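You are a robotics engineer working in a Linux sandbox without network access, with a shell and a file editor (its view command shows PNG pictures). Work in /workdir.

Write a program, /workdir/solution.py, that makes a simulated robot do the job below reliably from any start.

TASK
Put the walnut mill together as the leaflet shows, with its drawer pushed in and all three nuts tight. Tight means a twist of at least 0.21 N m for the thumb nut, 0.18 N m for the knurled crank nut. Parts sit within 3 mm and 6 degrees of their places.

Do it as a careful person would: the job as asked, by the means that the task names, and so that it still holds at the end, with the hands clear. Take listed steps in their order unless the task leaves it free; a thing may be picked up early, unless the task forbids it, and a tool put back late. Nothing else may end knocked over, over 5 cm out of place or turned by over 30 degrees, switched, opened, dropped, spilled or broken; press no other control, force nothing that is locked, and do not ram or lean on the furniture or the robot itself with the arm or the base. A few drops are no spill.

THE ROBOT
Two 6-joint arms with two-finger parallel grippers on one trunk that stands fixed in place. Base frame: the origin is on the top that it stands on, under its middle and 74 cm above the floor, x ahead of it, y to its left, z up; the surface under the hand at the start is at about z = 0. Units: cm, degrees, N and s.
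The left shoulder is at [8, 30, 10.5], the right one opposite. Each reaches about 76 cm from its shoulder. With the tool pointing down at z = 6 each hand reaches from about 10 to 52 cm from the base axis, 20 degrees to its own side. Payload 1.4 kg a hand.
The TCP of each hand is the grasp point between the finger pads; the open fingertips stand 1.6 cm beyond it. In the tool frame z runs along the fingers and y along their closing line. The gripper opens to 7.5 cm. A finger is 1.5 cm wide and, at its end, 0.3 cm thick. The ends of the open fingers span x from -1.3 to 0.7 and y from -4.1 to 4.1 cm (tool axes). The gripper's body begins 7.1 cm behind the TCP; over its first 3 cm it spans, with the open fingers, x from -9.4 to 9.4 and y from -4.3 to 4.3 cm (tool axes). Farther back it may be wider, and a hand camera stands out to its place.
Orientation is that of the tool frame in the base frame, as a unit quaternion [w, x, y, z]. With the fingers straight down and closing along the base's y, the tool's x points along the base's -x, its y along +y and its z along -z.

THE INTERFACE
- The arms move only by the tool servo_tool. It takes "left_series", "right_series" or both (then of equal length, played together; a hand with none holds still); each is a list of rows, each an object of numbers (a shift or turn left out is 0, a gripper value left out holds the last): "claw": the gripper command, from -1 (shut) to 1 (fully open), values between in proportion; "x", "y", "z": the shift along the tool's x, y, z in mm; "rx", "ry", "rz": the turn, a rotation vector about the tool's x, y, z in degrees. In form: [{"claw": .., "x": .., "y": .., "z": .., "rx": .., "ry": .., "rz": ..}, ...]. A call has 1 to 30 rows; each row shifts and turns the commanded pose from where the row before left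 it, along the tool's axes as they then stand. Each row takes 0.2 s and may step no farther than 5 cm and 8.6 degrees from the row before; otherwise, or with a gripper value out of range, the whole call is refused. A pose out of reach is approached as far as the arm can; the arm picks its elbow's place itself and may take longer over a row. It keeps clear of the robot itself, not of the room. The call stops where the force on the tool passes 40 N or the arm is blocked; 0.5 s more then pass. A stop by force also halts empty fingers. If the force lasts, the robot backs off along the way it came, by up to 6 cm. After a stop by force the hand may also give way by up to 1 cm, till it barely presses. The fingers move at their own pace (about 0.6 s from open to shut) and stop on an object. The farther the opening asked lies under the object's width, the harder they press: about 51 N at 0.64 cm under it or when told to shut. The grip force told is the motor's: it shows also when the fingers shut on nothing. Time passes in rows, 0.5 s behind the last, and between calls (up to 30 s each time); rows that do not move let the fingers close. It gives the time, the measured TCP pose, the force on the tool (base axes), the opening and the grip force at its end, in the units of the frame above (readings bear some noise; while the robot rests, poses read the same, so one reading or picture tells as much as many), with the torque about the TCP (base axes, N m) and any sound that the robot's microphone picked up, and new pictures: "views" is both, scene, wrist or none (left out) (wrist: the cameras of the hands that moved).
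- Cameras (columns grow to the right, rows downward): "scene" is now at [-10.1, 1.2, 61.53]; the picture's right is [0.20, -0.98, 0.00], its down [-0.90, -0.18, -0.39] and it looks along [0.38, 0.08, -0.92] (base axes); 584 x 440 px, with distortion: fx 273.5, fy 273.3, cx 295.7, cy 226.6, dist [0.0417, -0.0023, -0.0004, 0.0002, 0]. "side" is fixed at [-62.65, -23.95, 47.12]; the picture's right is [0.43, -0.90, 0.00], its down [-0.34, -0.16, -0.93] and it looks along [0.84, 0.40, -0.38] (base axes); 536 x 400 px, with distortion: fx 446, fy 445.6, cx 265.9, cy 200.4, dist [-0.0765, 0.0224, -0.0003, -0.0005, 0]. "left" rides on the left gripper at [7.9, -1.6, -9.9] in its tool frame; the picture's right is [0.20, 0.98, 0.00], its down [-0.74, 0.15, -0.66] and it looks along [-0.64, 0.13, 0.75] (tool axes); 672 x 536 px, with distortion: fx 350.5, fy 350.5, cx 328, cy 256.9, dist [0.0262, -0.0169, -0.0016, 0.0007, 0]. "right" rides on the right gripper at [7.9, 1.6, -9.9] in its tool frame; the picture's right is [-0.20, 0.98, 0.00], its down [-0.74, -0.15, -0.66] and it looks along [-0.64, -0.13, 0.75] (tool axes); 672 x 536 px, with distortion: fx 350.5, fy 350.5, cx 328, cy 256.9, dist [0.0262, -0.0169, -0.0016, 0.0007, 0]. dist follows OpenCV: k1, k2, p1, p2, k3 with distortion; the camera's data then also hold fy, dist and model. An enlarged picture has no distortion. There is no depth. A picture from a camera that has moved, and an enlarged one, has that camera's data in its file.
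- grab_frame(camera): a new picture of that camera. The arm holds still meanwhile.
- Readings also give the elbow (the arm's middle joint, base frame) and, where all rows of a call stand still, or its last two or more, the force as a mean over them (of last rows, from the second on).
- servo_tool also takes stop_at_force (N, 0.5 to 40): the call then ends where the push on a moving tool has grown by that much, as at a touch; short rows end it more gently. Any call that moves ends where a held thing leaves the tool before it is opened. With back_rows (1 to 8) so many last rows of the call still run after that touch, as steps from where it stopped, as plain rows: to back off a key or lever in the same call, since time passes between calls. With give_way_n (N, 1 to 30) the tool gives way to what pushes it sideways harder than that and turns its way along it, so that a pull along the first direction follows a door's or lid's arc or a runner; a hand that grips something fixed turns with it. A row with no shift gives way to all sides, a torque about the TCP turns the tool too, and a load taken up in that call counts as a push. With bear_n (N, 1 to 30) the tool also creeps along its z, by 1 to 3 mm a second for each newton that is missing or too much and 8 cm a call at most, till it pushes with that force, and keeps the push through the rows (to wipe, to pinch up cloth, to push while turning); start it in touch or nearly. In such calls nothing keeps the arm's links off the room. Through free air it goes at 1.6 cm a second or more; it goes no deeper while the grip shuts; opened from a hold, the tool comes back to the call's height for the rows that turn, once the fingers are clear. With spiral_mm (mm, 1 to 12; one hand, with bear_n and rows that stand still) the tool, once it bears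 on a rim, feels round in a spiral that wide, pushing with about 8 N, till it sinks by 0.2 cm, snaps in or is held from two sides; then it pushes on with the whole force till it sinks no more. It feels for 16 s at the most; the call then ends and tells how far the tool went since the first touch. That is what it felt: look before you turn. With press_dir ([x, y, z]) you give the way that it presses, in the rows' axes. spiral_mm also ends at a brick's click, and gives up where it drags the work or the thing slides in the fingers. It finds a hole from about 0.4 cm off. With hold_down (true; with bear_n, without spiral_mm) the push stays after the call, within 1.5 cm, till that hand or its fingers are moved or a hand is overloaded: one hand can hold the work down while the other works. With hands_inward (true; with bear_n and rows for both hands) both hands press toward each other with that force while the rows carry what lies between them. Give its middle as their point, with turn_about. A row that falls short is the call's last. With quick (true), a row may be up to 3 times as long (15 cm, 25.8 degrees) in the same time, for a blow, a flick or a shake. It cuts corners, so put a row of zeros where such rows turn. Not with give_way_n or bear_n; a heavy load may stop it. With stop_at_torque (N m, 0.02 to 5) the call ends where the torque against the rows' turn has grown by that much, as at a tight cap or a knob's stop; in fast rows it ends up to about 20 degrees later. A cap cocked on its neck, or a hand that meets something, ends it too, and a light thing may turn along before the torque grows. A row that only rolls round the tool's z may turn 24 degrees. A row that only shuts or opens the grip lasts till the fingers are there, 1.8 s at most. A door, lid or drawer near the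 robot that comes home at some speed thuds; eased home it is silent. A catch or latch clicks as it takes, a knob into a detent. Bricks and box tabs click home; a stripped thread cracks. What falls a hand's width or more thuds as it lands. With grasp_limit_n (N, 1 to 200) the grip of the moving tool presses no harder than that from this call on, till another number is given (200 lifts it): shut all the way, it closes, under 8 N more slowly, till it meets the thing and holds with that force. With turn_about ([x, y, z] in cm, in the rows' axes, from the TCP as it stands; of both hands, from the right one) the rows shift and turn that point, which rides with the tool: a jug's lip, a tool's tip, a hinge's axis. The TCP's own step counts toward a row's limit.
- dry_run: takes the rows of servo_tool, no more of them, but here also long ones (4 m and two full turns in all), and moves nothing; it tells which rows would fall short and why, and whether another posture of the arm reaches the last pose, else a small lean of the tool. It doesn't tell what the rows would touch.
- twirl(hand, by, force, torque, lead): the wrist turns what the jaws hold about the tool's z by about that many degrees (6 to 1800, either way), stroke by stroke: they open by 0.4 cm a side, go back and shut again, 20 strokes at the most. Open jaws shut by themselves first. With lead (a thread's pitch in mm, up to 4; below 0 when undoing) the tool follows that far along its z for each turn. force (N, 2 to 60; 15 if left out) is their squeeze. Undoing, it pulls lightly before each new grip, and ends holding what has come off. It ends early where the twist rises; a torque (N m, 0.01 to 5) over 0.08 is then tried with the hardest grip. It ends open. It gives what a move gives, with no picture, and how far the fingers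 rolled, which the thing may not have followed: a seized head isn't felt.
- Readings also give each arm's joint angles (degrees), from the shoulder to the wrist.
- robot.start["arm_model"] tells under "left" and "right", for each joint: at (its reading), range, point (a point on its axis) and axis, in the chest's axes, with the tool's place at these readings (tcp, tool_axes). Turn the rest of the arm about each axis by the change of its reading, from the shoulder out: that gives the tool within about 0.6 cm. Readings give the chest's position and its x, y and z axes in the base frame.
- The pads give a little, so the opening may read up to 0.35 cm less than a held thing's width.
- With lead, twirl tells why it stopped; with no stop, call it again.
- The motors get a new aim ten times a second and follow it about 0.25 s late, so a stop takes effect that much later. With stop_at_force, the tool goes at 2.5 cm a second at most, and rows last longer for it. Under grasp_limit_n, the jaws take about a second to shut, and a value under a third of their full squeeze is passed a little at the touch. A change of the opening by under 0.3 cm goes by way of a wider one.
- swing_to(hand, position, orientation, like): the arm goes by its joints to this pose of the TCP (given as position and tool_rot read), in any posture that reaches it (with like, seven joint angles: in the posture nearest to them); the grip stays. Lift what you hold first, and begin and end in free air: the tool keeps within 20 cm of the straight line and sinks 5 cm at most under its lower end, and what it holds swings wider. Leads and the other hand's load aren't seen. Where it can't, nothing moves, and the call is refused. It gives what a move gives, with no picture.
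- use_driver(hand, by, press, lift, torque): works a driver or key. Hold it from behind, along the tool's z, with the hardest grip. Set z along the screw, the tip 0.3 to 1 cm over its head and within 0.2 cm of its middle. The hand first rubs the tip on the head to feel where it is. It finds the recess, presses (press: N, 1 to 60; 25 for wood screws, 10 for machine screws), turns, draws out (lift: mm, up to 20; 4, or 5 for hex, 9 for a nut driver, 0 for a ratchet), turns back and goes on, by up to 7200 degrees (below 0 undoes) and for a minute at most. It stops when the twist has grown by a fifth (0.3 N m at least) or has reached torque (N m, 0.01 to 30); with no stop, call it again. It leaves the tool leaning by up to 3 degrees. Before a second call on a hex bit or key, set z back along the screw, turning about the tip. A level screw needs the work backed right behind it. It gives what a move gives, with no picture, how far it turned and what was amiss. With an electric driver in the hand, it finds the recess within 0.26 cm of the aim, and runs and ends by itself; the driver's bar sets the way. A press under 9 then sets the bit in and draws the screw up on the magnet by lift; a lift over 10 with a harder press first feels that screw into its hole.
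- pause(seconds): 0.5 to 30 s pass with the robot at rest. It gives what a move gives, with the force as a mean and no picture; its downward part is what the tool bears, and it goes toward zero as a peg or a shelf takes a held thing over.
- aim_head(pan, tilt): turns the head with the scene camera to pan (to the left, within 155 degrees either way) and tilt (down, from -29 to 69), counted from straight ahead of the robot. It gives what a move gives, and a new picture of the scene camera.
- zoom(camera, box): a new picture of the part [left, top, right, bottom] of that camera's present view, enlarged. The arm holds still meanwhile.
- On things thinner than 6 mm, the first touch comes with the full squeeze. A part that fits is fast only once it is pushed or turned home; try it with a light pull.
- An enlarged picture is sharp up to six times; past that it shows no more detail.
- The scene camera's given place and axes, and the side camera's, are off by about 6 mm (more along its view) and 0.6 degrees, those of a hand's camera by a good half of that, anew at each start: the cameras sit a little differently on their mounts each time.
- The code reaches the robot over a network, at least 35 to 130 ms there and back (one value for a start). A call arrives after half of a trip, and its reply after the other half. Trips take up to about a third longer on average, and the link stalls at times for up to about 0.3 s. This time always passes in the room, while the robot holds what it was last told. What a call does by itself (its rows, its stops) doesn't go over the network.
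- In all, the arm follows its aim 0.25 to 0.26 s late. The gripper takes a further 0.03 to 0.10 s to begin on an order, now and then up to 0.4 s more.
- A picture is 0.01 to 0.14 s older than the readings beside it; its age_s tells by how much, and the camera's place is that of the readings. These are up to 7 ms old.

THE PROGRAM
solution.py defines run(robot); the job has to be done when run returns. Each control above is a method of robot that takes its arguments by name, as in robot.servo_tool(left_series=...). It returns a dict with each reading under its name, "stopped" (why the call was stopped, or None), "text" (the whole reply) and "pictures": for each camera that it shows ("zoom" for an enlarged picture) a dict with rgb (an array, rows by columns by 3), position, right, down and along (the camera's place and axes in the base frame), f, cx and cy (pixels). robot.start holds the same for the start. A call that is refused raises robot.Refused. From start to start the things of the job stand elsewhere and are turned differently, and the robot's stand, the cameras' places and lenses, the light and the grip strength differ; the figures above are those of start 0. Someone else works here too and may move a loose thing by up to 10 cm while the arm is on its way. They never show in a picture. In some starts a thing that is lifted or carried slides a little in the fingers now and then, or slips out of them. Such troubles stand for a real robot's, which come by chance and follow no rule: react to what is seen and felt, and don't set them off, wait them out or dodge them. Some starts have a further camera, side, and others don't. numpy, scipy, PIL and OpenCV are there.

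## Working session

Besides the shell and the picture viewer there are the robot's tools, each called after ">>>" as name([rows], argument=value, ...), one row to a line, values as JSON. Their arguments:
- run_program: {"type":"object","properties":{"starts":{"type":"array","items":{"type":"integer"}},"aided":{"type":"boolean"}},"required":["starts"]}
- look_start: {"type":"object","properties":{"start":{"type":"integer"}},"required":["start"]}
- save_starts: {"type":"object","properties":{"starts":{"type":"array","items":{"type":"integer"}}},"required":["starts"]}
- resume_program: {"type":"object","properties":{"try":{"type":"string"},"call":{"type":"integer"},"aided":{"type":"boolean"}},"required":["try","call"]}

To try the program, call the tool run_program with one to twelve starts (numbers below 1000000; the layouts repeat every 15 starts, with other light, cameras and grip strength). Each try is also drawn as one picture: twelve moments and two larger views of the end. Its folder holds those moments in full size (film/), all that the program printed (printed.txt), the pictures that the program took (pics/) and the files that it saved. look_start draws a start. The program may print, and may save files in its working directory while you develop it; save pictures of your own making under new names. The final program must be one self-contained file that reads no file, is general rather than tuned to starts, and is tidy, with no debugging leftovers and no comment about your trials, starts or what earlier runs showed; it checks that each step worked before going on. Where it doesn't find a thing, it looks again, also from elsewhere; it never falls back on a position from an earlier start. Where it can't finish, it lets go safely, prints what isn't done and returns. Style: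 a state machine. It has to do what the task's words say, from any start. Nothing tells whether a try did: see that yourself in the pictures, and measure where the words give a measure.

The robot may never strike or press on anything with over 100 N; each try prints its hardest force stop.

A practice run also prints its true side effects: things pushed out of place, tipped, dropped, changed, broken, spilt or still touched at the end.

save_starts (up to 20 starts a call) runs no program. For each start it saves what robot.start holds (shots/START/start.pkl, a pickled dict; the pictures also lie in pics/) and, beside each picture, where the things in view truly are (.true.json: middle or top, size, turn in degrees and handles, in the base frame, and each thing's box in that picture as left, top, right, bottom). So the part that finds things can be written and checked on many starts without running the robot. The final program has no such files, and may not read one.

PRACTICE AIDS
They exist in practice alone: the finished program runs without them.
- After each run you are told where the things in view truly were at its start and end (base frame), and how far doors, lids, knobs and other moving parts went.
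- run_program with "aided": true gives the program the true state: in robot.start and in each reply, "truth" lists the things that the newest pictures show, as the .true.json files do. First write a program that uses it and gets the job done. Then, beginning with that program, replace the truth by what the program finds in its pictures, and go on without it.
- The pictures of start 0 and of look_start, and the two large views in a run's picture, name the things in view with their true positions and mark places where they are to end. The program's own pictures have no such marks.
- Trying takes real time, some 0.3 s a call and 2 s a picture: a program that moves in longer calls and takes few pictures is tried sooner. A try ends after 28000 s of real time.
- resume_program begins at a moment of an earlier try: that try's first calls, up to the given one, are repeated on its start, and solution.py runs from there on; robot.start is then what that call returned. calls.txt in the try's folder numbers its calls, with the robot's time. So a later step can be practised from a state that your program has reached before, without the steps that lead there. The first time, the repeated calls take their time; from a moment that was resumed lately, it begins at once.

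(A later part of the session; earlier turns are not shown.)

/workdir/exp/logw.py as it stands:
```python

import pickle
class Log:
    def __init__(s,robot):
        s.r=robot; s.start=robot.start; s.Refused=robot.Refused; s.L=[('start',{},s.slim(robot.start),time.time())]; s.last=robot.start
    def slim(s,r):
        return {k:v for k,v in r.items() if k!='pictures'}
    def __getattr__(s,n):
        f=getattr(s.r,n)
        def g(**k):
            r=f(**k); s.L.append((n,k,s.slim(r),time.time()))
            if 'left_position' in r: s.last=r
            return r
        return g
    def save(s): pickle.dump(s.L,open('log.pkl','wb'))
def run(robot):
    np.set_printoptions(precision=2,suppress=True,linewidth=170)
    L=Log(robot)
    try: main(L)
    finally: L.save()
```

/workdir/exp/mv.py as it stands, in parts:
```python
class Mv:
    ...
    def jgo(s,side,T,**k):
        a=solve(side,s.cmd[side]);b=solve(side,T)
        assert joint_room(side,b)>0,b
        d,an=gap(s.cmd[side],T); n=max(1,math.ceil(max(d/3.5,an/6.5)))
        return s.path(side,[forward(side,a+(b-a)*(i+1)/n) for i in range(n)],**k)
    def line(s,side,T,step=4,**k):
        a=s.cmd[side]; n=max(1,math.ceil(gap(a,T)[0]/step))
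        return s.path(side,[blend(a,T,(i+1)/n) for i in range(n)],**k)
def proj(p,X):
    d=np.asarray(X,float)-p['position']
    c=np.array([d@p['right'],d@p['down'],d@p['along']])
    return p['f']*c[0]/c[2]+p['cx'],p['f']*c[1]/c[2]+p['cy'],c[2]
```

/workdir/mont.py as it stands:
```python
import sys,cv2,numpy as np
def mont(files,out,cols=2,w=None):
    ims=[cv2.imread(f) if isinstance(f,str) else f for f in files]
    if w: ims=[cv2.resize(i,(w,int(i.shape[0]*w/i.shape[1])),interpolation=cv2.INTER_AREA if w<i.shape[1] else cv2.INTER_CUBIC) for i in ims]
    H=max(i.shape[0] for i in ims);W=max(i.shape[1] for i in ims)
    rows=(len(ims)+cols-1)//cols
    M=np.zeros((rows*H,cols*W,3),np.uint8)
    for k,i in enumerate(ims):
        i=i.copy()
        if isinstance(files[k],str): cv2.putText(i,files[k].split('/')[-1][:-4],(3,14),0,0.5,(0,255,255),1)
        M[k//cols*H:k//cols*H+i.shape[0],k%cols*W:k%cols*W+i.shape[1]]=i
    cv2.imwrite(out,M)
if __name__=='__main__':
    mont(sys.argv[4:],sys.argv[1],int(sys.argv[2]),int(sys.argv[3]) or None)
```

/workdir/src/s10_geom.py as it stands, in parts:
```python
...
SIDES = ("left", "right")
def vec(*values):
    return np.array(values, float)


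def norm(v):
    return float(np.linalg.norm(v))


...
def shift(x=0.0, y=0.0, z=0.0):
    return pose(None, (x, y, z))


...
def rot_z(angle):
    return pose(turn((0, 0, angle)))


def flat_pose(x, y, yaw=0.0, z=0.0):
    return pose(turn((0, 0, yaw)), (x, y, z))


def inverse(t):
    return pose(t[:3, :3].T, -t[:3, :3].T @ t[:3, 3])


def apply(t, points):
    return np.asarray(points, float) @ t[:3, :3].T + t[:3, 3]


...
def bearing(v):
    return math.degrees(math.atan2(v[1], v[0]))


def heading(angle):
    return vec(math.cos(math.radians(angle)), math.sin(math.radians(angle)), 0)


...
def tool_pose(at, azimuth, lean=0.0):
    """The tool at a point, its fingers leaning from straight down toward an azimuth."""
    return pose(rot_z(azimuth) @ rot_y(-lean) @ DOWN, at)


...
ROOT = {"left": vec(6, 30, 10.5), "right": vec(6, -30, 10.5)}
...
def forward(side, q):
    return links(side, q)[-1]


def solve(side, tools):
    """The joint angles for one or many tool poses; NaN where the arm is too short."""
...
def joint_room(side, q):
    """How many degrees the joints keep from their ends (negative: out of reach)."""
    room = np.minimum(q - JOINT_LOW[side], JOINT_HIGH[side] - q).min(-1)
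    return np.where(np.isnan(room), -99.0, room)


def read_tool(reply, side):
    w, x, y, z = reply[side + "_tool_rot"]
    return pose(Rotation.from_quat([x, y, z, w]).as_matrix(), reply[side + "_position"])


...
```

View /tmp/a.png

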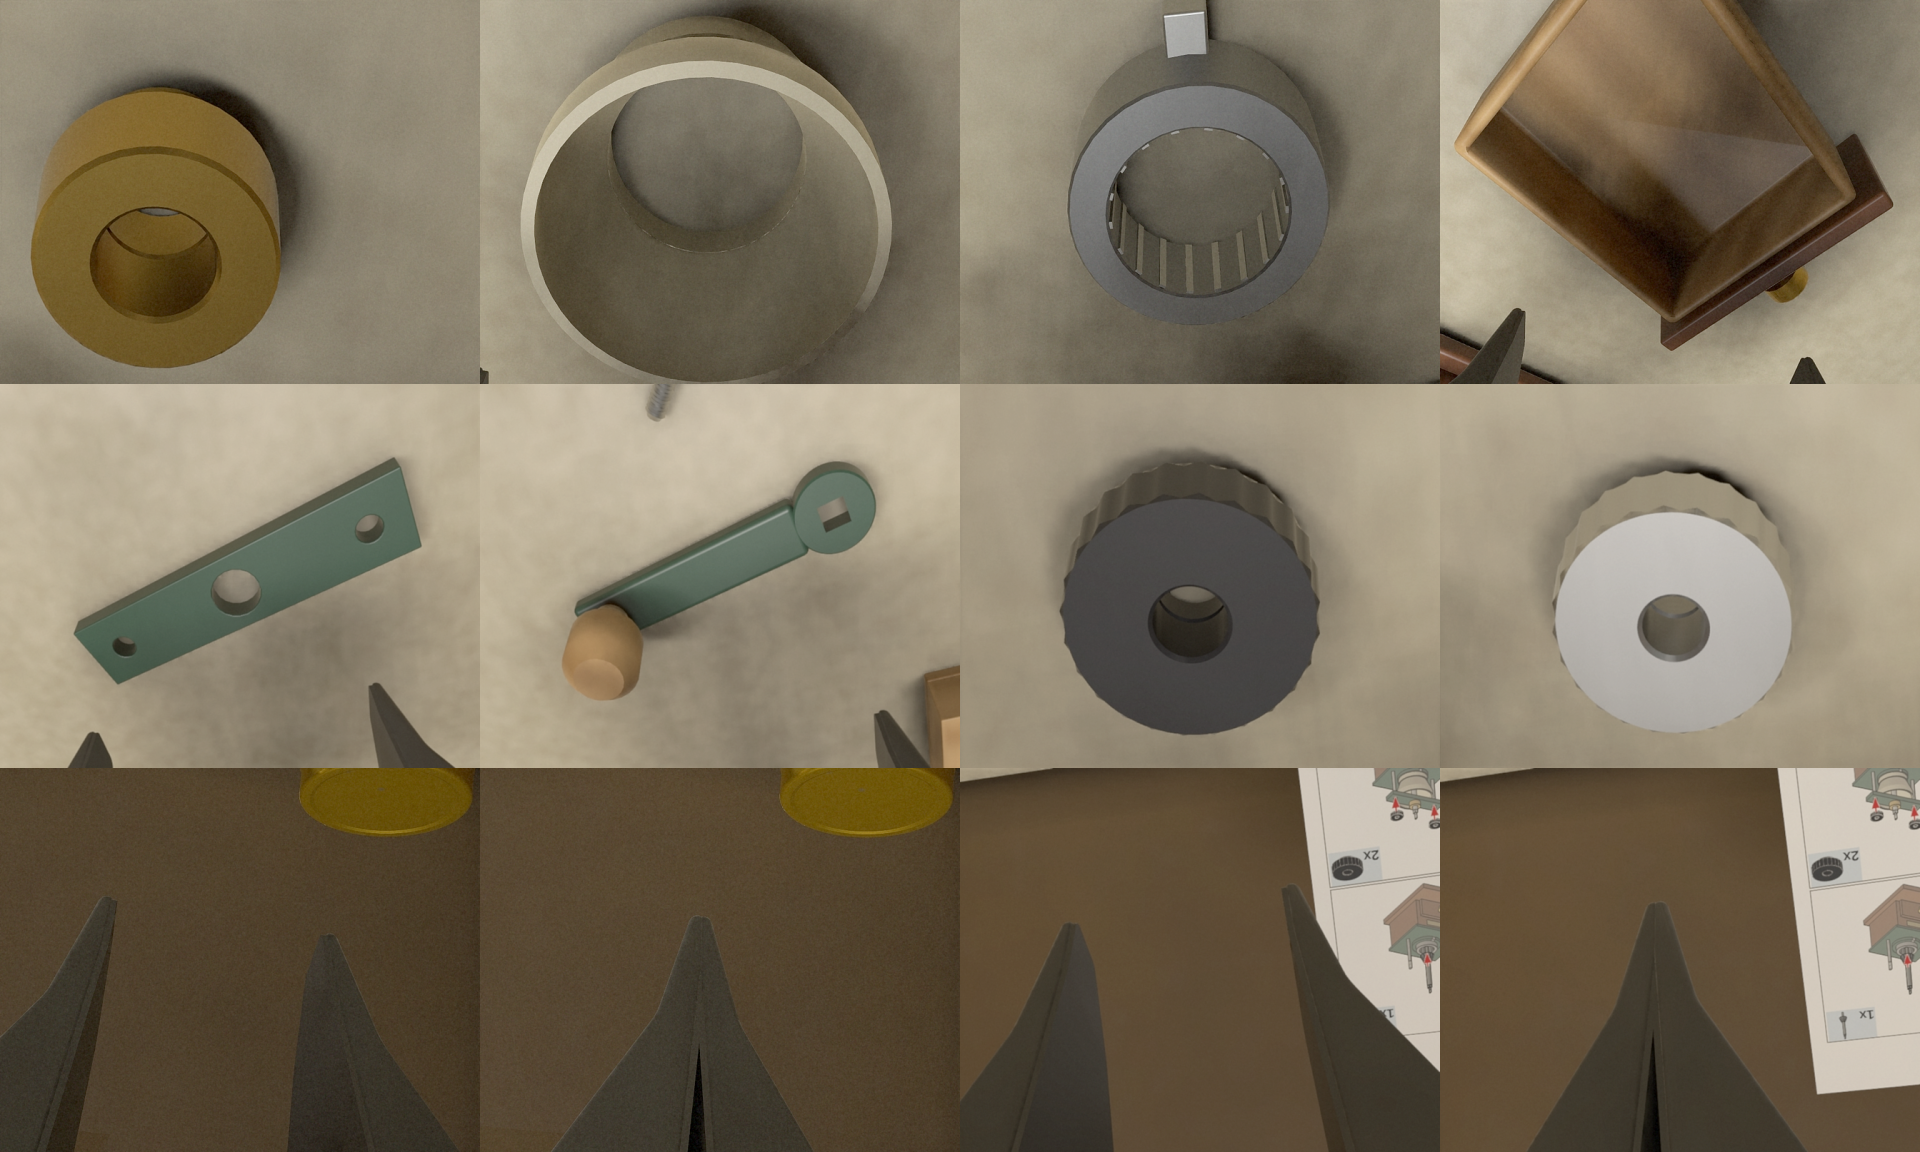

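View /tmp/b.png

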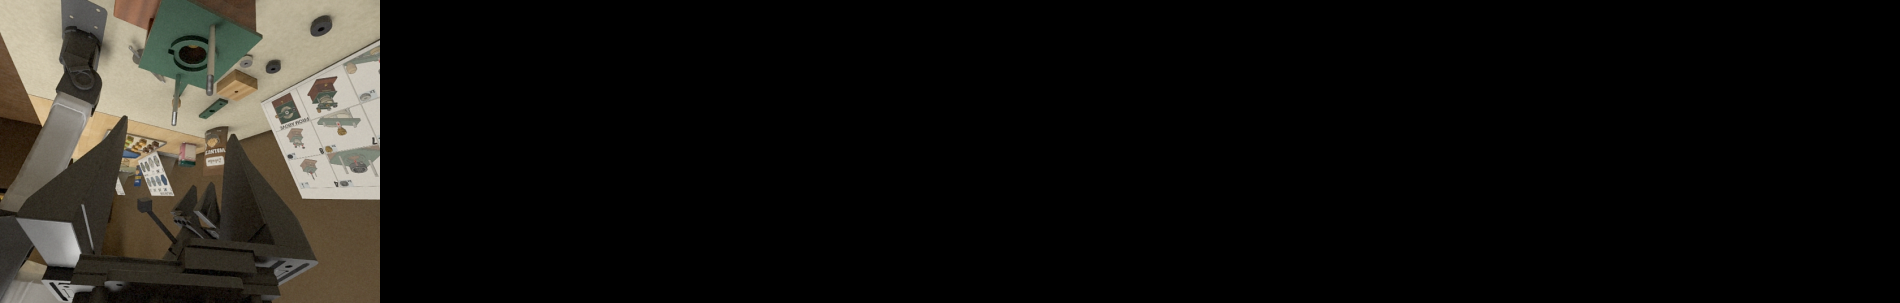

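```bash
cd /workdir && cat > /tmp/r.py <<'E'
exec(open('src/s10_geom.py').read())
rs=[15,20,25,30,35,40,45,50,55,60,65,70]
print('lean range (az 0), rows z, cols r',rs)
for z in (1,5,8,12,16,18,20,22,24,26,28,32):
    row=[]
    for r in rs:
        L=np.arange(-40,91)
        T=np.array([tool_pose((6+r,30,z),0,l) for l in L]); ok=joint_room('left',solve('left',T))>2
        row.append('%3d..%2d'%(L[ok].min(),L[ok].max()) if ok.any() else '   -   ')
    print('%2d'%z,' '.join(row))
for lean in (20,25,30,35,45,60):
  print('lean',lean,'max az')
  for z in (12,19,21,23.5,26):
    row=[]
    for r in rs:
        A=np.arange(0,180,2)
        T=np.array([tool_pose((6+r,30,z),a,lean) for a in A]); ok=joint_room('left',solve('left',T))>2
        row.append('%3d..%3d'%(A[ok].min(),A[ok].max()) if ok.any() else '   -    ')
    print('%4.1f'%z,' '.join(row))
E
python3 /tmp/r.py; python3 - <<'E'
import os
for gl in ('osmesa','egl'):
    r=os.system(f"MUJOCO_GL={gl} python3 -c \"import mujoco;m=mujoco.MjModel.from_xml_string('<mujoco><worldbody><geom size=\\\"1\\\"/></worldbody></mujoco>');r=mujoco.Renderer(m);print('ok',mujoco.__version__)\" 2>&1 | tail -1")
E
```

```text
lean range (az 0), rows z, cols r [15, 20, 25, 30, 35, 40, 45, 50, 55, 60, 65, 70]
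 1 -40..49 -40..50 -37..56 -28..64 -20..77 -12..80  -3..83   8..88  19..90  30..90  42..90  55..90
 5 -40..52 -37..63 -29..64 -22..70 -15..84  -7..86   1..88  11..90  22..90  33..90  45..90  57..90
 8 -34..56 -28..68 -22..71 -16..76 -10..88  -3..90   5..90  14..90  25..90  36..90  47..90  59..90
12 -17..61 -16..72 -12..81  -8..84  -3..90   3..90  10..90  19..90  29..90  40..90  50..90  62..90
16   0..67  -3..78  -2..90   0..90   4..90   9..90  16..90  24..90  34..90  44..90  55..90  66..90
18   8..71   3..81   3..90   5..90   8..90  13..90  19..90  27..90  37..90  46..90  57..90  69..90
20  15..74   9..84   8..90   9..90  12..90  16..90  22..90  30..90  39..90  49..90  59..90  71..90
22  21..75  15..88  13..90  13..90  16..90  20..90  25..90  33..90  42..90  52..90  62..90  73..90
24  26..75  20..90  18..90  18..90  20..90  23..90  29..90  36..90  45..90  55..90  64..90  76..90
26  31..75  25..90  22..90  22..90  24..90  27..90  32..90  40..90  48..90  57..90  67..90  79..90
28  36..75  30..90  27..90  26..90  28..90  31..90  36..90  43..90  52..90  60..90  70..90  82..90
32  45..75  39..90  36..90  35..90  36..90  38..90  43..90  51..90  58..90  67..90  76..90  88..90
lean 20 max az
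12.0   0.. 98   0..110   0..110   0..110   0..106   0.. 94   0.. 74   0.. 34    -        -        -        -    
19.0   0.. 44   0.. 62   0.. 70   0.. 70   0.. 64   0.. 52   0..  8    -        -        -        -        -    
21.0   0.. 24   0.. 46   0.. 56   0.. 56   0.. 50   0.. 32    -        -        -        -        -        -    
23.5    -       0.. 20   0.. 34   0.. 36   0.. 26    -        -        -        -        -        -        -    
26.0    -        -        -        -        -        -        -        -        -        -        -        -    
lean 25 max az
12.0   0.. 90   0..104   0..106   0..106   0..100   0.. 90   0.. 76   0.. 54    -        -        -        -    
19.0   0.. 48   0.. 64   0.. 70   0.. 72   0.. 68   0.. 60   0.. 42    -        -        -        -        -    
21.0   0.. 34   0.. 52   0.. 60   0.. 62   0.. 58   0.. 50   0.. 26    -        -        -        -        -    
23.5   0..  8   0.. 36   0.. 46   0.. 48   0.. 44   0.. 32    -        -        -        -        -        -    
26.0    -       0..  6   0.. 26   0.. 30   0.. 22    -        -        -        -        -        -        -    
lean 30 max az
12.0   0.. 82   0.. 96   0..102   0..100   0.. 96   0.. 88   0.. 78   0.. 62   0.. 20    -        -        -    
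19.0   0.. 48   0.. 64   0.. 70   0.. 72   0.. 70   0.. 64   0.. 54   0.. 26    -        -        -        -    
21.0   0.. 38   0.. 54   0.. 62   0.. 66   0.. 64   0.. 58   0.. 44    -        -        -        -        -    
23.5   0.. 24   0.. 42   0.. 52   0.. 54   0.. 52   0.. 46   0.. 28    -        -        -        -        -    
26.0    -       0.. 28   0.. 40   0.. 42   0.. 40   0.. 30    -        -        -        -        -        -    
lean 35 max az
12.0   0.. 76   0.. 90   0.. 96   0.. 96   0.. 92   0.. 86   0.. 78   0.. 66   0.. 42    -        -        -    
19.0   0.. 46   0.. 62   0.. 70   0.. 72   0.. 72   0.. 68   0.. 60   0.. 44    -        -        -        -    
21.0   0.. 40   0.. 56   0.. 64   0.. 66   0.. 66   0.. 62   0.. 54   0.. 32    -        -        -        -    
23.5   0.. 30   0.. 46   0.. 54   0.. 58   0.. 58   0.. 54   0.. 42    -        -        -        -        -    
26.0   0.. 18   0.. 36   0.. 46   0.. 50   0.. 48   0.. 44   0.. 28    -        -        -        -        -    
lean 45 max az
12.0   0.. 64   0.. 80   0.. 86   0.. 88   0.. 86   0.. 84   0.. 78   0.. 72   0.. 56   0.. 34    -        -    
19.0   0.. 40   0.. 60   0.. 68   0.. 72   0.. 72   0.. 70   0.. 66   0.. 58   0.. 38    -        -        -    
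21.0   0.. 36   0.. 54   0.. 64   0.. 68   0.. 68   0.. 66   0.. 62   0.. 52   0.. 30    -        -        -    
23.5   0.. 30   0.. 48   0.. 58   0.. 62   0.. 64   0.. 62   0.. 56   0.. 44   0.. 12    -        -        -    
26.0   0.. 24   0.. 42   0.. 52   0.. 56   0.. 58   0.. 56   0.. 50   0.. 34    -        -        -        -    
lean 60 max az
12.0   0.. 42   0.. 66   0.. 74   0.. 78   0.. 80   0.. 80   0.. 78   0.. 74   0.. 66   0.. 54   0.. 38    -    
19.0   0.. 26   0.. 52   0.. 64   0.. 68   0.. 70   0.. 72   0.. 70   0.. 66   0.. 58   0.. 44   0.. 18    -    
21.0   0.. 24   0.. 48   0.. 60   0.. 66   0.. 68   0.. 70   0.. 68   0.. 64   0.. 54   0.. 38   0..  2    -    
23.5   0.. 22   0.. 44   0.. 56   0.. 62   0.. 66   0.. 66   0.. 64   0.. 60   0.. 50   0.. 32    -        -    
26.0   0.. 20   0.. 42   0.. 54   0.. 60   0.. 62   0.. 64   0.. 62   0.. 56   0.. 44   0.. 22    -        -    
AttributeError: 'NoneType' object has no attribute 'glGetError'
AttributeError: 'NoneType' object has no attribute 'eglQueryString'
```

```bash
cd /workdir && cat > exp/e3.py <<'E'
def main(R):
    M=Mv(R)
    T={}
    for t in R.start['truth']: T.setdefault(t['name'],t)
    out=[]
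    def shot(cam,X,size,tag,zoom=True,full=True):
        r=R.grab_frame(camera=cam); p=r['pictures'][cam]
        if full: out.append((tag,cam,dict(M.cmd),R.slim(R.last),p))
        if zoom:
            u,v,z=proj(p,X); H,W=p['rgb'].shape[:2]; w=max(W/12,size*p['f']/z)
            b=[int(max(0,u-w)),int(max(0,v-w*H/W)),int(min(W-1,u+w)),int(min(H-1,v+w*H/W))]
            r=R.zoom(camera=cam,box=b); out.append((tag,cam,dict(M.cmd),R.slim(R.last),r['pictures']['zoom']))
        return r
    park={s:forward(s,vec(0,-25,95,45,0,0)) for s in SIDES}
    for s in SIDES:
        M.jgo(s,tool_pose(M.cmd[s][:3,3]+vec(0,0,14),0,35)); M.jgo(s,park[s])
    b=T['walnut mill base']; B=flat_pose(*b['centre'][:2],b['yaw'])@shift(y=2)
    R.aim_head(pan=12,tilt=55)
    shot('scene',apply(B,(0,0,9)),19,'base'); shot('scene',apply(B,(0,0,13)),8,'base',full=False)
    R.aim_head(pan=-60,tilt=69)
    shot('scene',T['burr spindle']['centre'],8,'spindle')
    R.aim_head(pan=12,tilt=55)
    for side,views in (('left',[(0,30,24,0),(35,30,24,0),(55,40,24,0),(-35,30,24,0),(-55,40,24,0),(0,20,23,5),(0,30,24,0),(0,35,22,-9),(0,35,12,-12),(0,35,22,-9),(0,50,24,0)]),('right',[(0,35,24,0),(30,35,24,0),(-30,35,24,0),(0,25,22,-8),(0,30,12,-14),(0,30,24,-8)])):
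        for daz,lean,z,d in views:
            az=bearing(B[:3,3]-ROOT[side])+daz
            t=tool_pose(B[:3,3]+vec(0,0,z)+heading(az)*d,az,lean)
            if joint_room(side,solve(side,t))<0: print('skip',side,daz,lean,z,d); continue
            M.jgo(side,t); shot(side,apply(B,(0,0,14)),8,'base')
        M.jgo(side,park[side])
    # fingers seen from the side and from the front
    for t in (tool_pose((26,0,30),-90,80)@rot_z(40),tool_pose((26,0,30),-90,80)@rot_z(-50)):
        if joint_room('left',solve('left',t))<0: print('skipf'); continue
        M.jgo('left',t); shot('scene',apply(t,(0,0,-3)),7,'finger',full=False); shot('scene',apply(t,(0,0,-12)),22,'finger',full=False)
    M.jgo('left',park['left'])
    posts=[apply(B,(s*5.2,0,15)) for s in (1,-1)]
    P=min(posts,key=lambda p:norm(p-ROOT['left']))
    az=bearing(P-ROOT['left'])
    M.jgo('left',tool_pose(P+vec(0,0,9),az,35)); M.line('left',tool_pose(P,az,35))
    r=R.servo_tool(left_series=[{'claw':-1}]); print(r['left_gripper_width'],r['left_ft_force'])
    shot('left',P,4,'hold')
    for i in range(4):
        r=M.line('left',shift(-2,1,0)@M.cmd['left'],step=.5); print(r['left_position'],r['left_ft_force'],r['left_torque'],r['stopped'])
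        if r['stopped']: break
    r=shot('left',P,4,'hold',zoom=False)
    R.servo_tool(left_series=[{'claw':1}])
    M.line('left',shift(0,0,8)@M.cmd['left'])
    pickle.dump(out,open('shots.pkl','wb'))
E
cat src/s10_geom.py exp/logw.py exp/mv.py exp/e3.py > solution.py
```

```text
(no output)
```

>>> run_program(starts=[0], aided=true)

```text
start 0: the program ran to its end; ended at 79 s after 91 calls; force stops 0; side effects: none; picture: runs/008_start0/film.png
truly, at the start (base frame, cm): walnut mill base middle [28.7, 10.0, 9.4], turned -131.0 degrees; nut drawer middle [49.1, 19.0, 2.3], turned -114.0 degrees; burr ring middle [41.8, 46.5, 1.0], turned 126.0 degrees; burr spindle middle [-7.0, -9.9, 1.2], turned 51.0 degrees; mill hopper middle [45.5, 36.1, 2.7], turned -45.0 degrees; bridge bar middle [15.1, -19.8, 0.5], turned -7.0 degrees; brass bushing middle [41.6, 0.4, 1.1], turned -69.0 degrees; mill crank middle [5.5, -5.6, 2.2], turned -136.0 degrees; thumb nut middle [16.4, 20.4, 0.7], turned 61.0 degrees; thumb nut middle [33.5, -5.9, 0.7], turned -134.0 degrees; knurled crank nut middle [30.6, 34.2, 0.7], turned 67.0 degrees; bag of walnuts middle [17.0, -42.4, 9.5], turned -147.0 degrees; spindle block middle [26.5, -9.5, 1.5], turned -135.0 degrees; leaflet middle [59.3, -2.9, 13.3], turned -138.0 degrees; cinnamon tin middle [82.7, 23.3, 6.4], turned -124.0 degrees
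truly, at the end (base frame, cm): walnut mill base middle [25.7, 14.1, 9.4], turned -102.0 degrees; nut drawer middle [49.1, 19.0, 2.3], turned -114.0 degrees; burr ring middle [41.8, 46.5, 1.0], turned 126.0 degrees; burr spindle middle [-7.0, -9.9, 1.2], turned 51.0 degrees; mill hopper middle [45.5, 36.1, 2.7], turned -45.0 degrees; bridge bar middle [15.1, -19.8, 0.5], turned -7.0 degrees; brass bushing middle [41.6, 0.4, 1.1], turned -69.0 degrees; mill crank middle [5.5, -5.6, 2.2], turned -136.0 degrees; thumb nut middle [16.3, 20.4, 0.7], turned 62.0 degrees; thumb nut middle [33.5, -5.9, 0.7], turned -134.0 degrees; knurled crank nut middle [30.6, 34.2, 0.7], turned 67.0 degrees; spindle block middle [26.5, -9.5, 1.5], turned -135.0 degrees; bag of walnuts middle [17.0, -42.4, 9.5], turned -147.0 degrees; leaflet middle [59.3, -2.9, 13.3], turned -138.0 degrees
0.78 [4.0, 2.5, 1.5]
[33.45, 13.34, 15.17] [11.2, -1.0, 0.6] [-0.08, 0.68, -0.03] None
[32.25, 14.75, 15.51] [14.3, -0.8, -0.9] [-0.08, 0.27, -0.01] None
[30.42, 16.22, 15.66] [9.7, 1.0, -1.5] [-0.16, 0.22, 0.11] None
[28.71, 17.75, 15.96] [10.1, 2.7, 0.6] [-0.18, 0.4, 0.07] None
```

```bash
cd /workdir && python3 -c "
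import pickle,cv2,numpy as np
from mont import mont
S=pickle.load(open('runs/008_start0/shots.pkl','rb'))
def g(i):
    im=(255*(S[i][4]['rgb'][:,:,::-1]/255)**0.7).astype(np.uint8); cv2.putText(im,str(i),(5,30),0,1,(0,255,255),2); return im
mont([g(i) for i,s in enumerate(S) if 'dist' not in s[4]],'/tmp/a.png',6,330)
"
```

```text
(no output)
```

View /tmp/a.png

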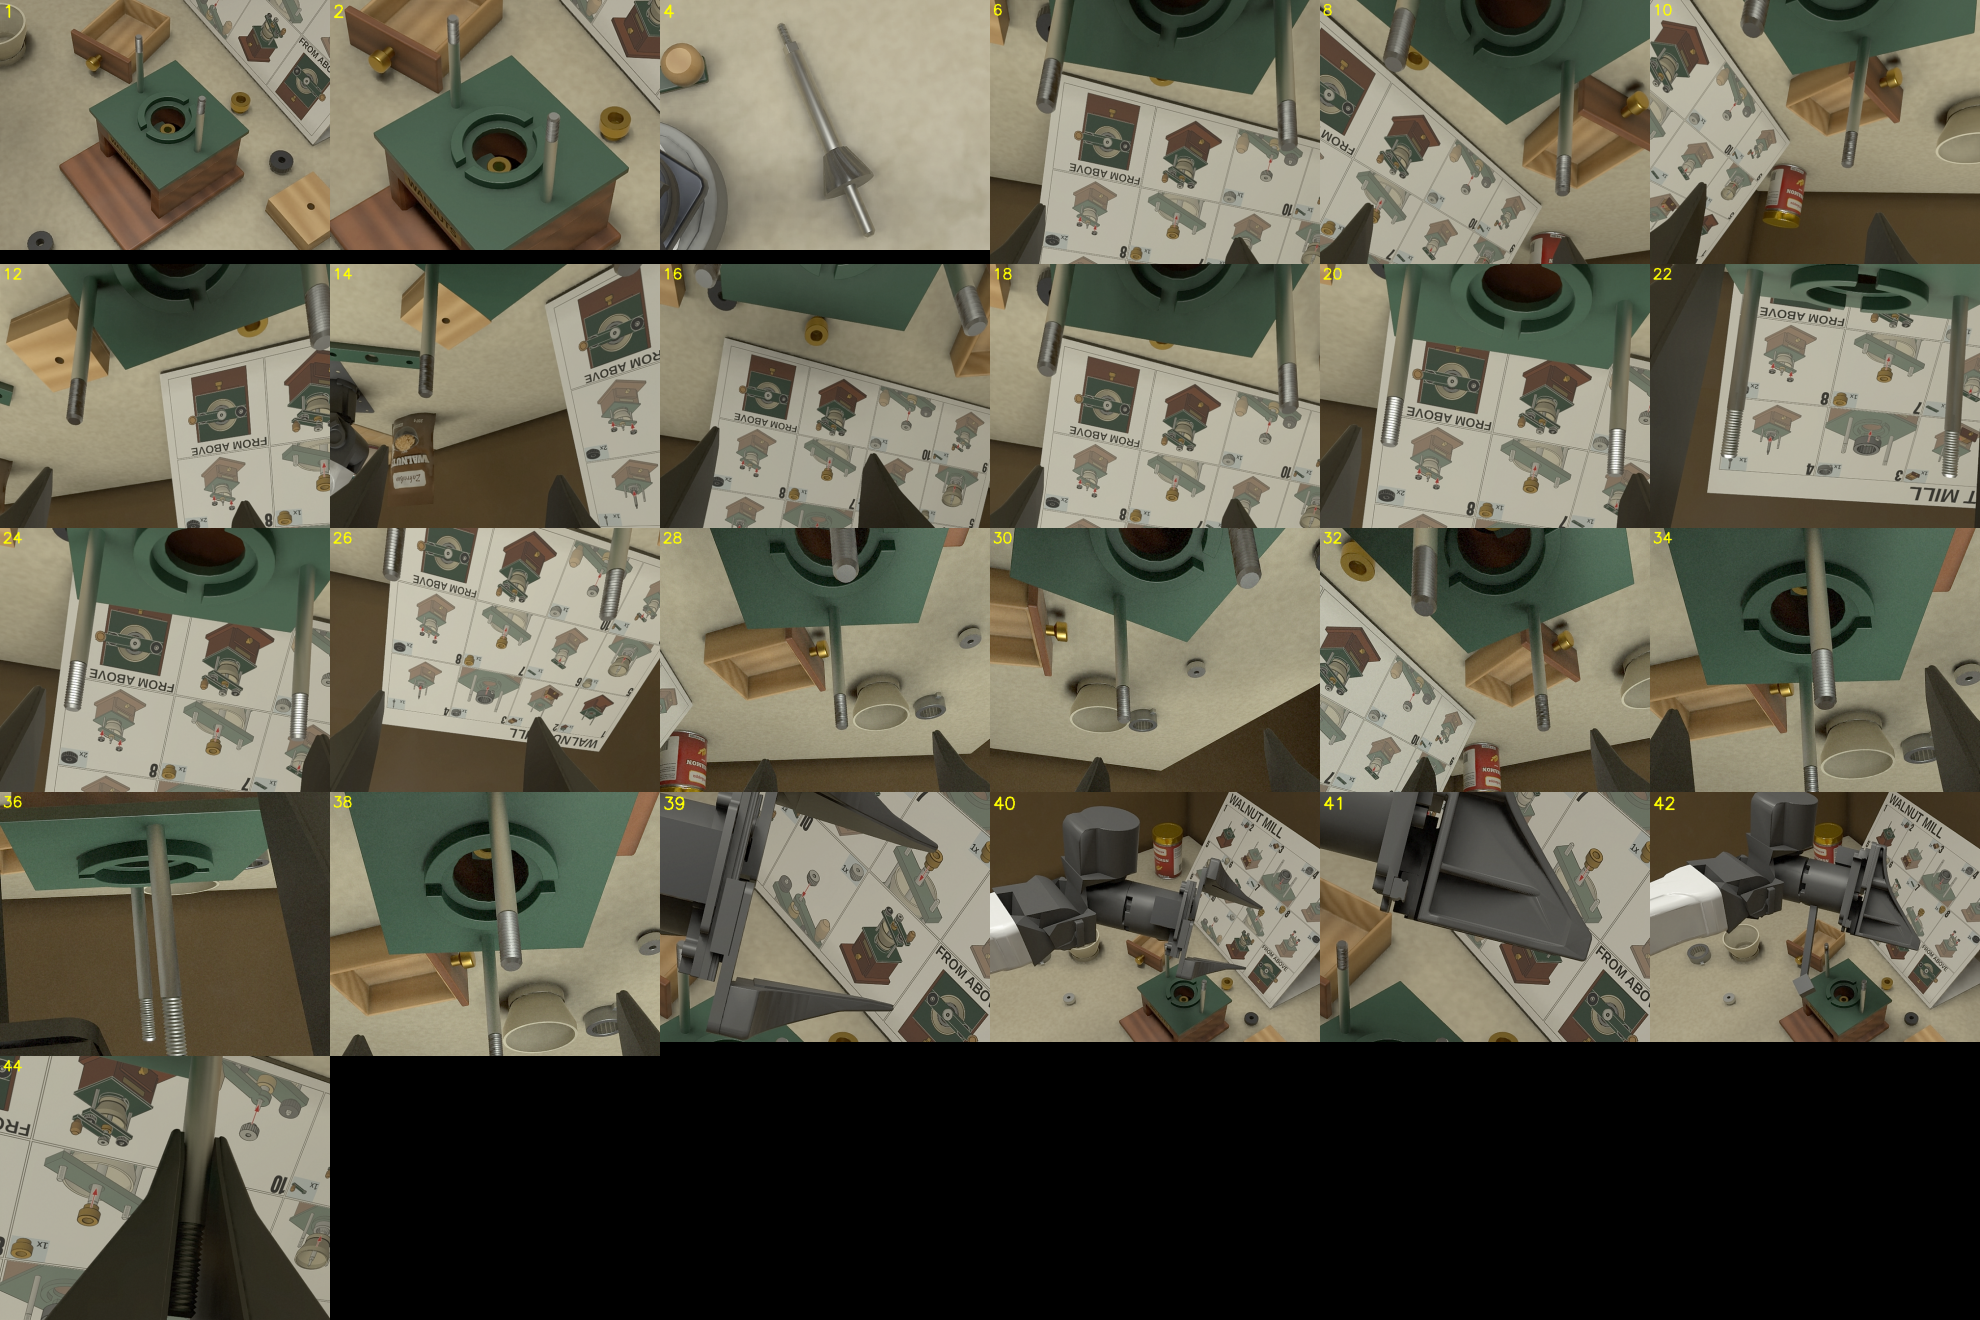

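```bash
cd /workdir && cat > ortho.py <<'E'
exec(open('src/s10_geom.py').read())
import pickle
from mont import mont
def prj(p,X):
    d=np.asarray(X,float)-p['position']
    x=d@p['right']/(d@p['along']);y=d@p['down']/(d@p['along'])
    if 'dist' in p:
        k=p['dist'];r2=x*x+y*y;s=1+k[0]*r2+k[1]*r2*r2
        x,y=x*s+2*k[2]*x*y+k[3]*(r2+2*x*x),y*s+k[2]*(r2+2*y*y)+2*k[3]*x*y
    return np.stack([p['f']*x+p['cx'],p.get('fy',p['f'])*y+p['cy']],-1)
def plane(p,O,U,V,ur,vr,k=60,gam=.6):
    u=np.arange(ur[0],ur[1],1/k);v=np.arange(vr[1],vr[0],-1/k)
    X=O+u[None,:,None]*U+v[:,None,None]*V
    m=prj(p,X).astype(np.float32)
    im=cv2.remap((255*(p['rgb'][:,:,::-1]/255)**gam).astype(np.uint8),m[...,0],m[...,1],cv2.INTER_CUBIC)
    for a in range(int(ur[0]),int(ur[1])+1):
        for b in range(int(vr[0]),int(vr[1])+1):
            cv2.circle(im,(int((a-ur[0])*k),int((vr[1]-b)*k)),1,(0,0,255),-1)
        cv2.putText(im,str(a),(int((a-ur[0])*k)-4,12),0,.4,(0,255,255))
    for b in range(int(vr[0]),int(vr[1])+1): cv2.putText(im,str(b),(0,int((vr[1]-b)*k)+4),0,.4,(0,255,255))
    return im
E
python3 - <<'E'
exec(open('/workdir/ortho.py').read())
S=pickle.load(open('runs/008_start0/shots.pkl','rb'))
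ims=[]
for i in (41,42,39,40):
    t=read_tool(S[i][3],'left'); p=S[i][4]
    print(apply(inverse(t),p['position']))
    if i==41: ims.append(plane(p,apply(t,(0,-3.9,0)),t[:3,2],-t[:3,0],(-10,3),(-2,9)))
    if i==42: ims.append(plane(p,apply(t,(0,0,0)),t[:3,2],-t[:3,0],(-28,3),(-11,15),25))
    if i==39: ims.append(plane(p,apply(t,(0,0,0)),t[:3,2],t[:3,1],(-10,3),(-6,6)))
ims.append((255*(S[43][4]['rgb'][:,:,::-1]/255)**.5).astype(np.uint8))
mont(ims,'/tmp/a.png',2)
E
```

```text
[  5.67851624 -46.86963689  -7.68052676]
[  5.67851624 -46.86963689  -7.68052676]
[-46.86340259  -6.29111798  -7.33440064]
[-46.86340259  -6.29111798  -7.33440064]
```

View /tmp/a.png

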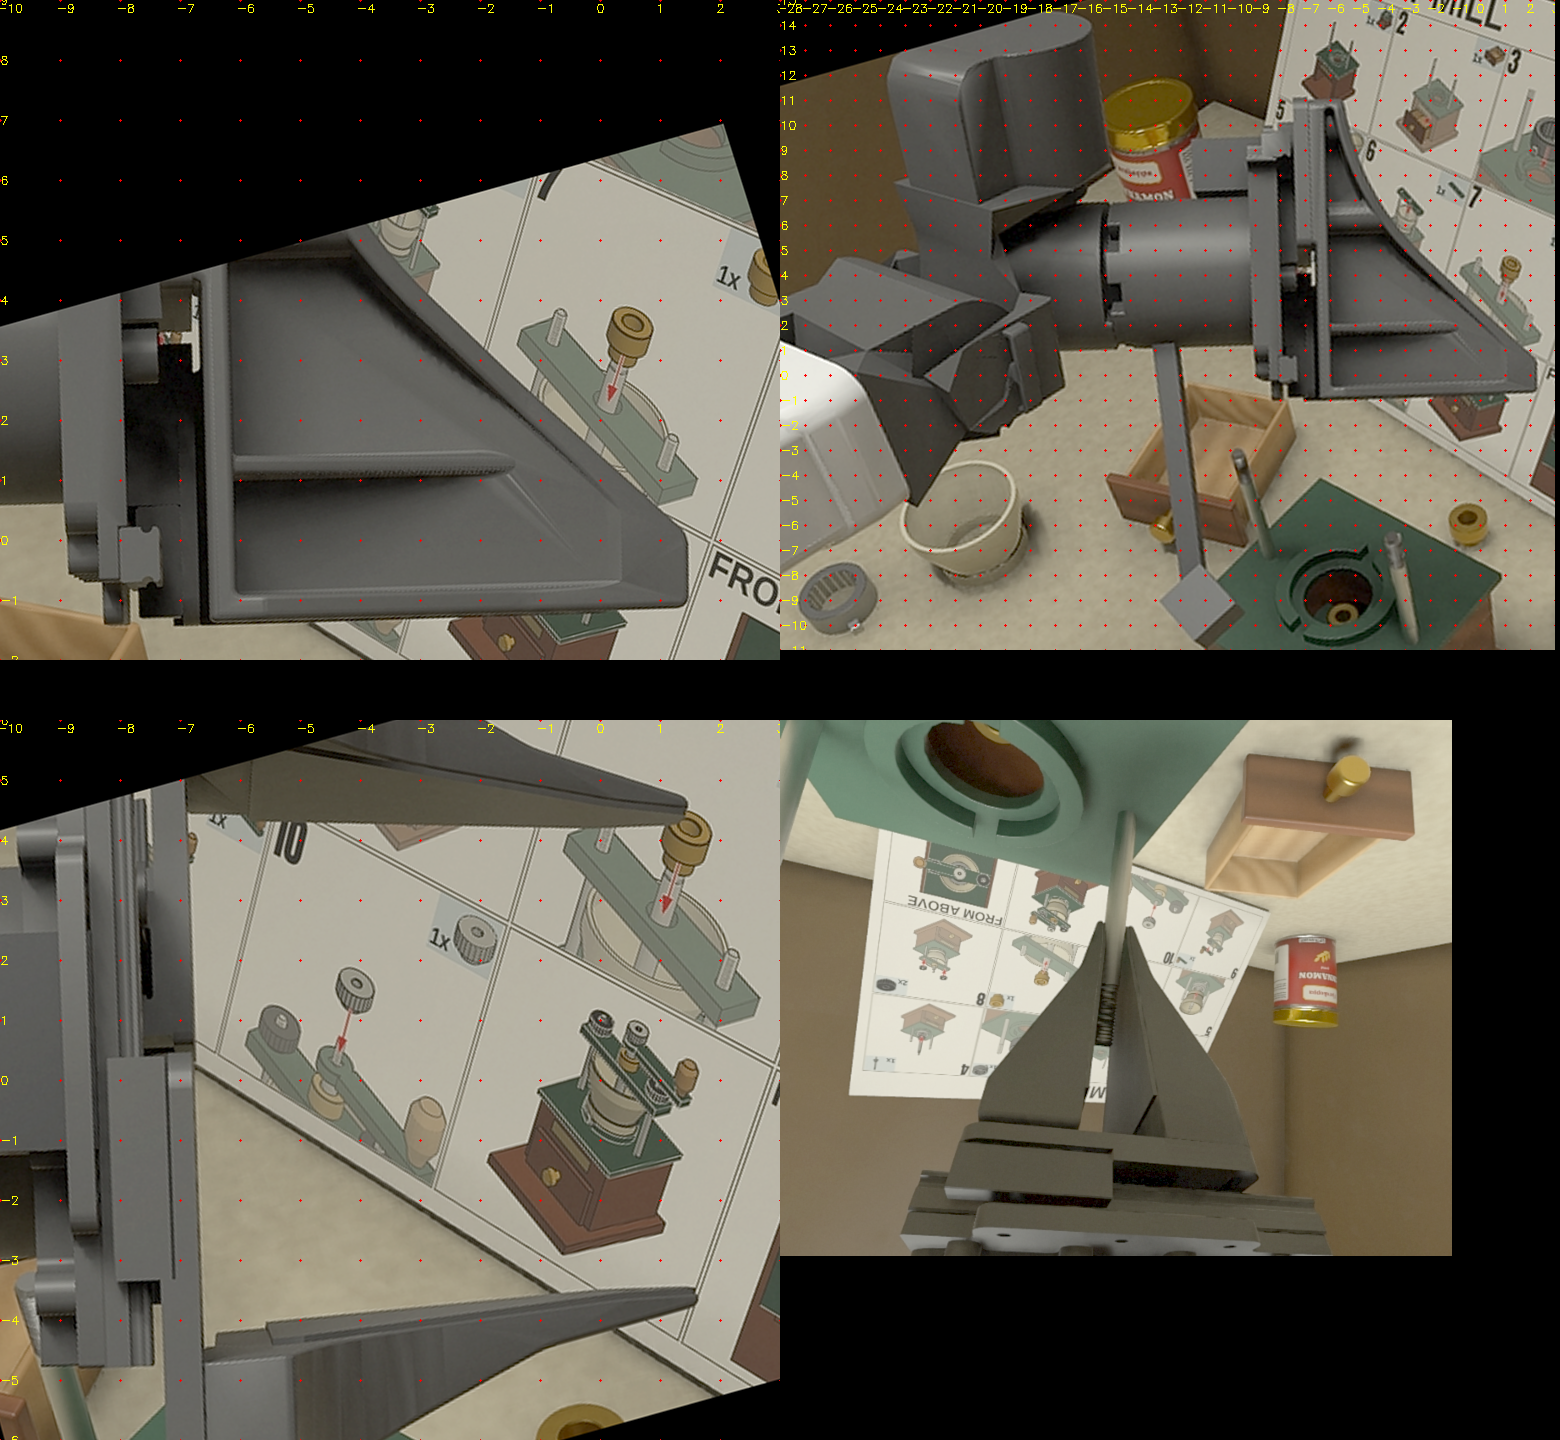

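```bash
cd /workdir && python3 - <<'E'
exec(open('/workdir/ortho.py').read())
import json
def load(f):
    p={k:(np.array(v) if isinstance(v,list) else v) for k,v in json.load(open(f+'.json')).items()}; p['rgb']=cv2.imread(f+'.png')[:,:,::-1]; return p
S=pickle.load(open('runs/008_start0/shots.pkl','rb'))
g=lambda p,k=1.6:cv2.resize((255*(p['rgb'][:,:,::-1]/255)**.55).astype(np.uint8),None,fx=k,fy=k,interpolation=cv2.INTER_CUBIC)
a=load('runs/003_start11/pics/008_zoom'); a['rgb']=a['rgb'][20:420,140:460]
b=dict(S[1][4]); b['rgb']=b['rgb'][50:440,90:450]
mont([g(a,2.5),g(b,2.5)],'/tmp/a.png',2)
E
```

```text
(no output)
```

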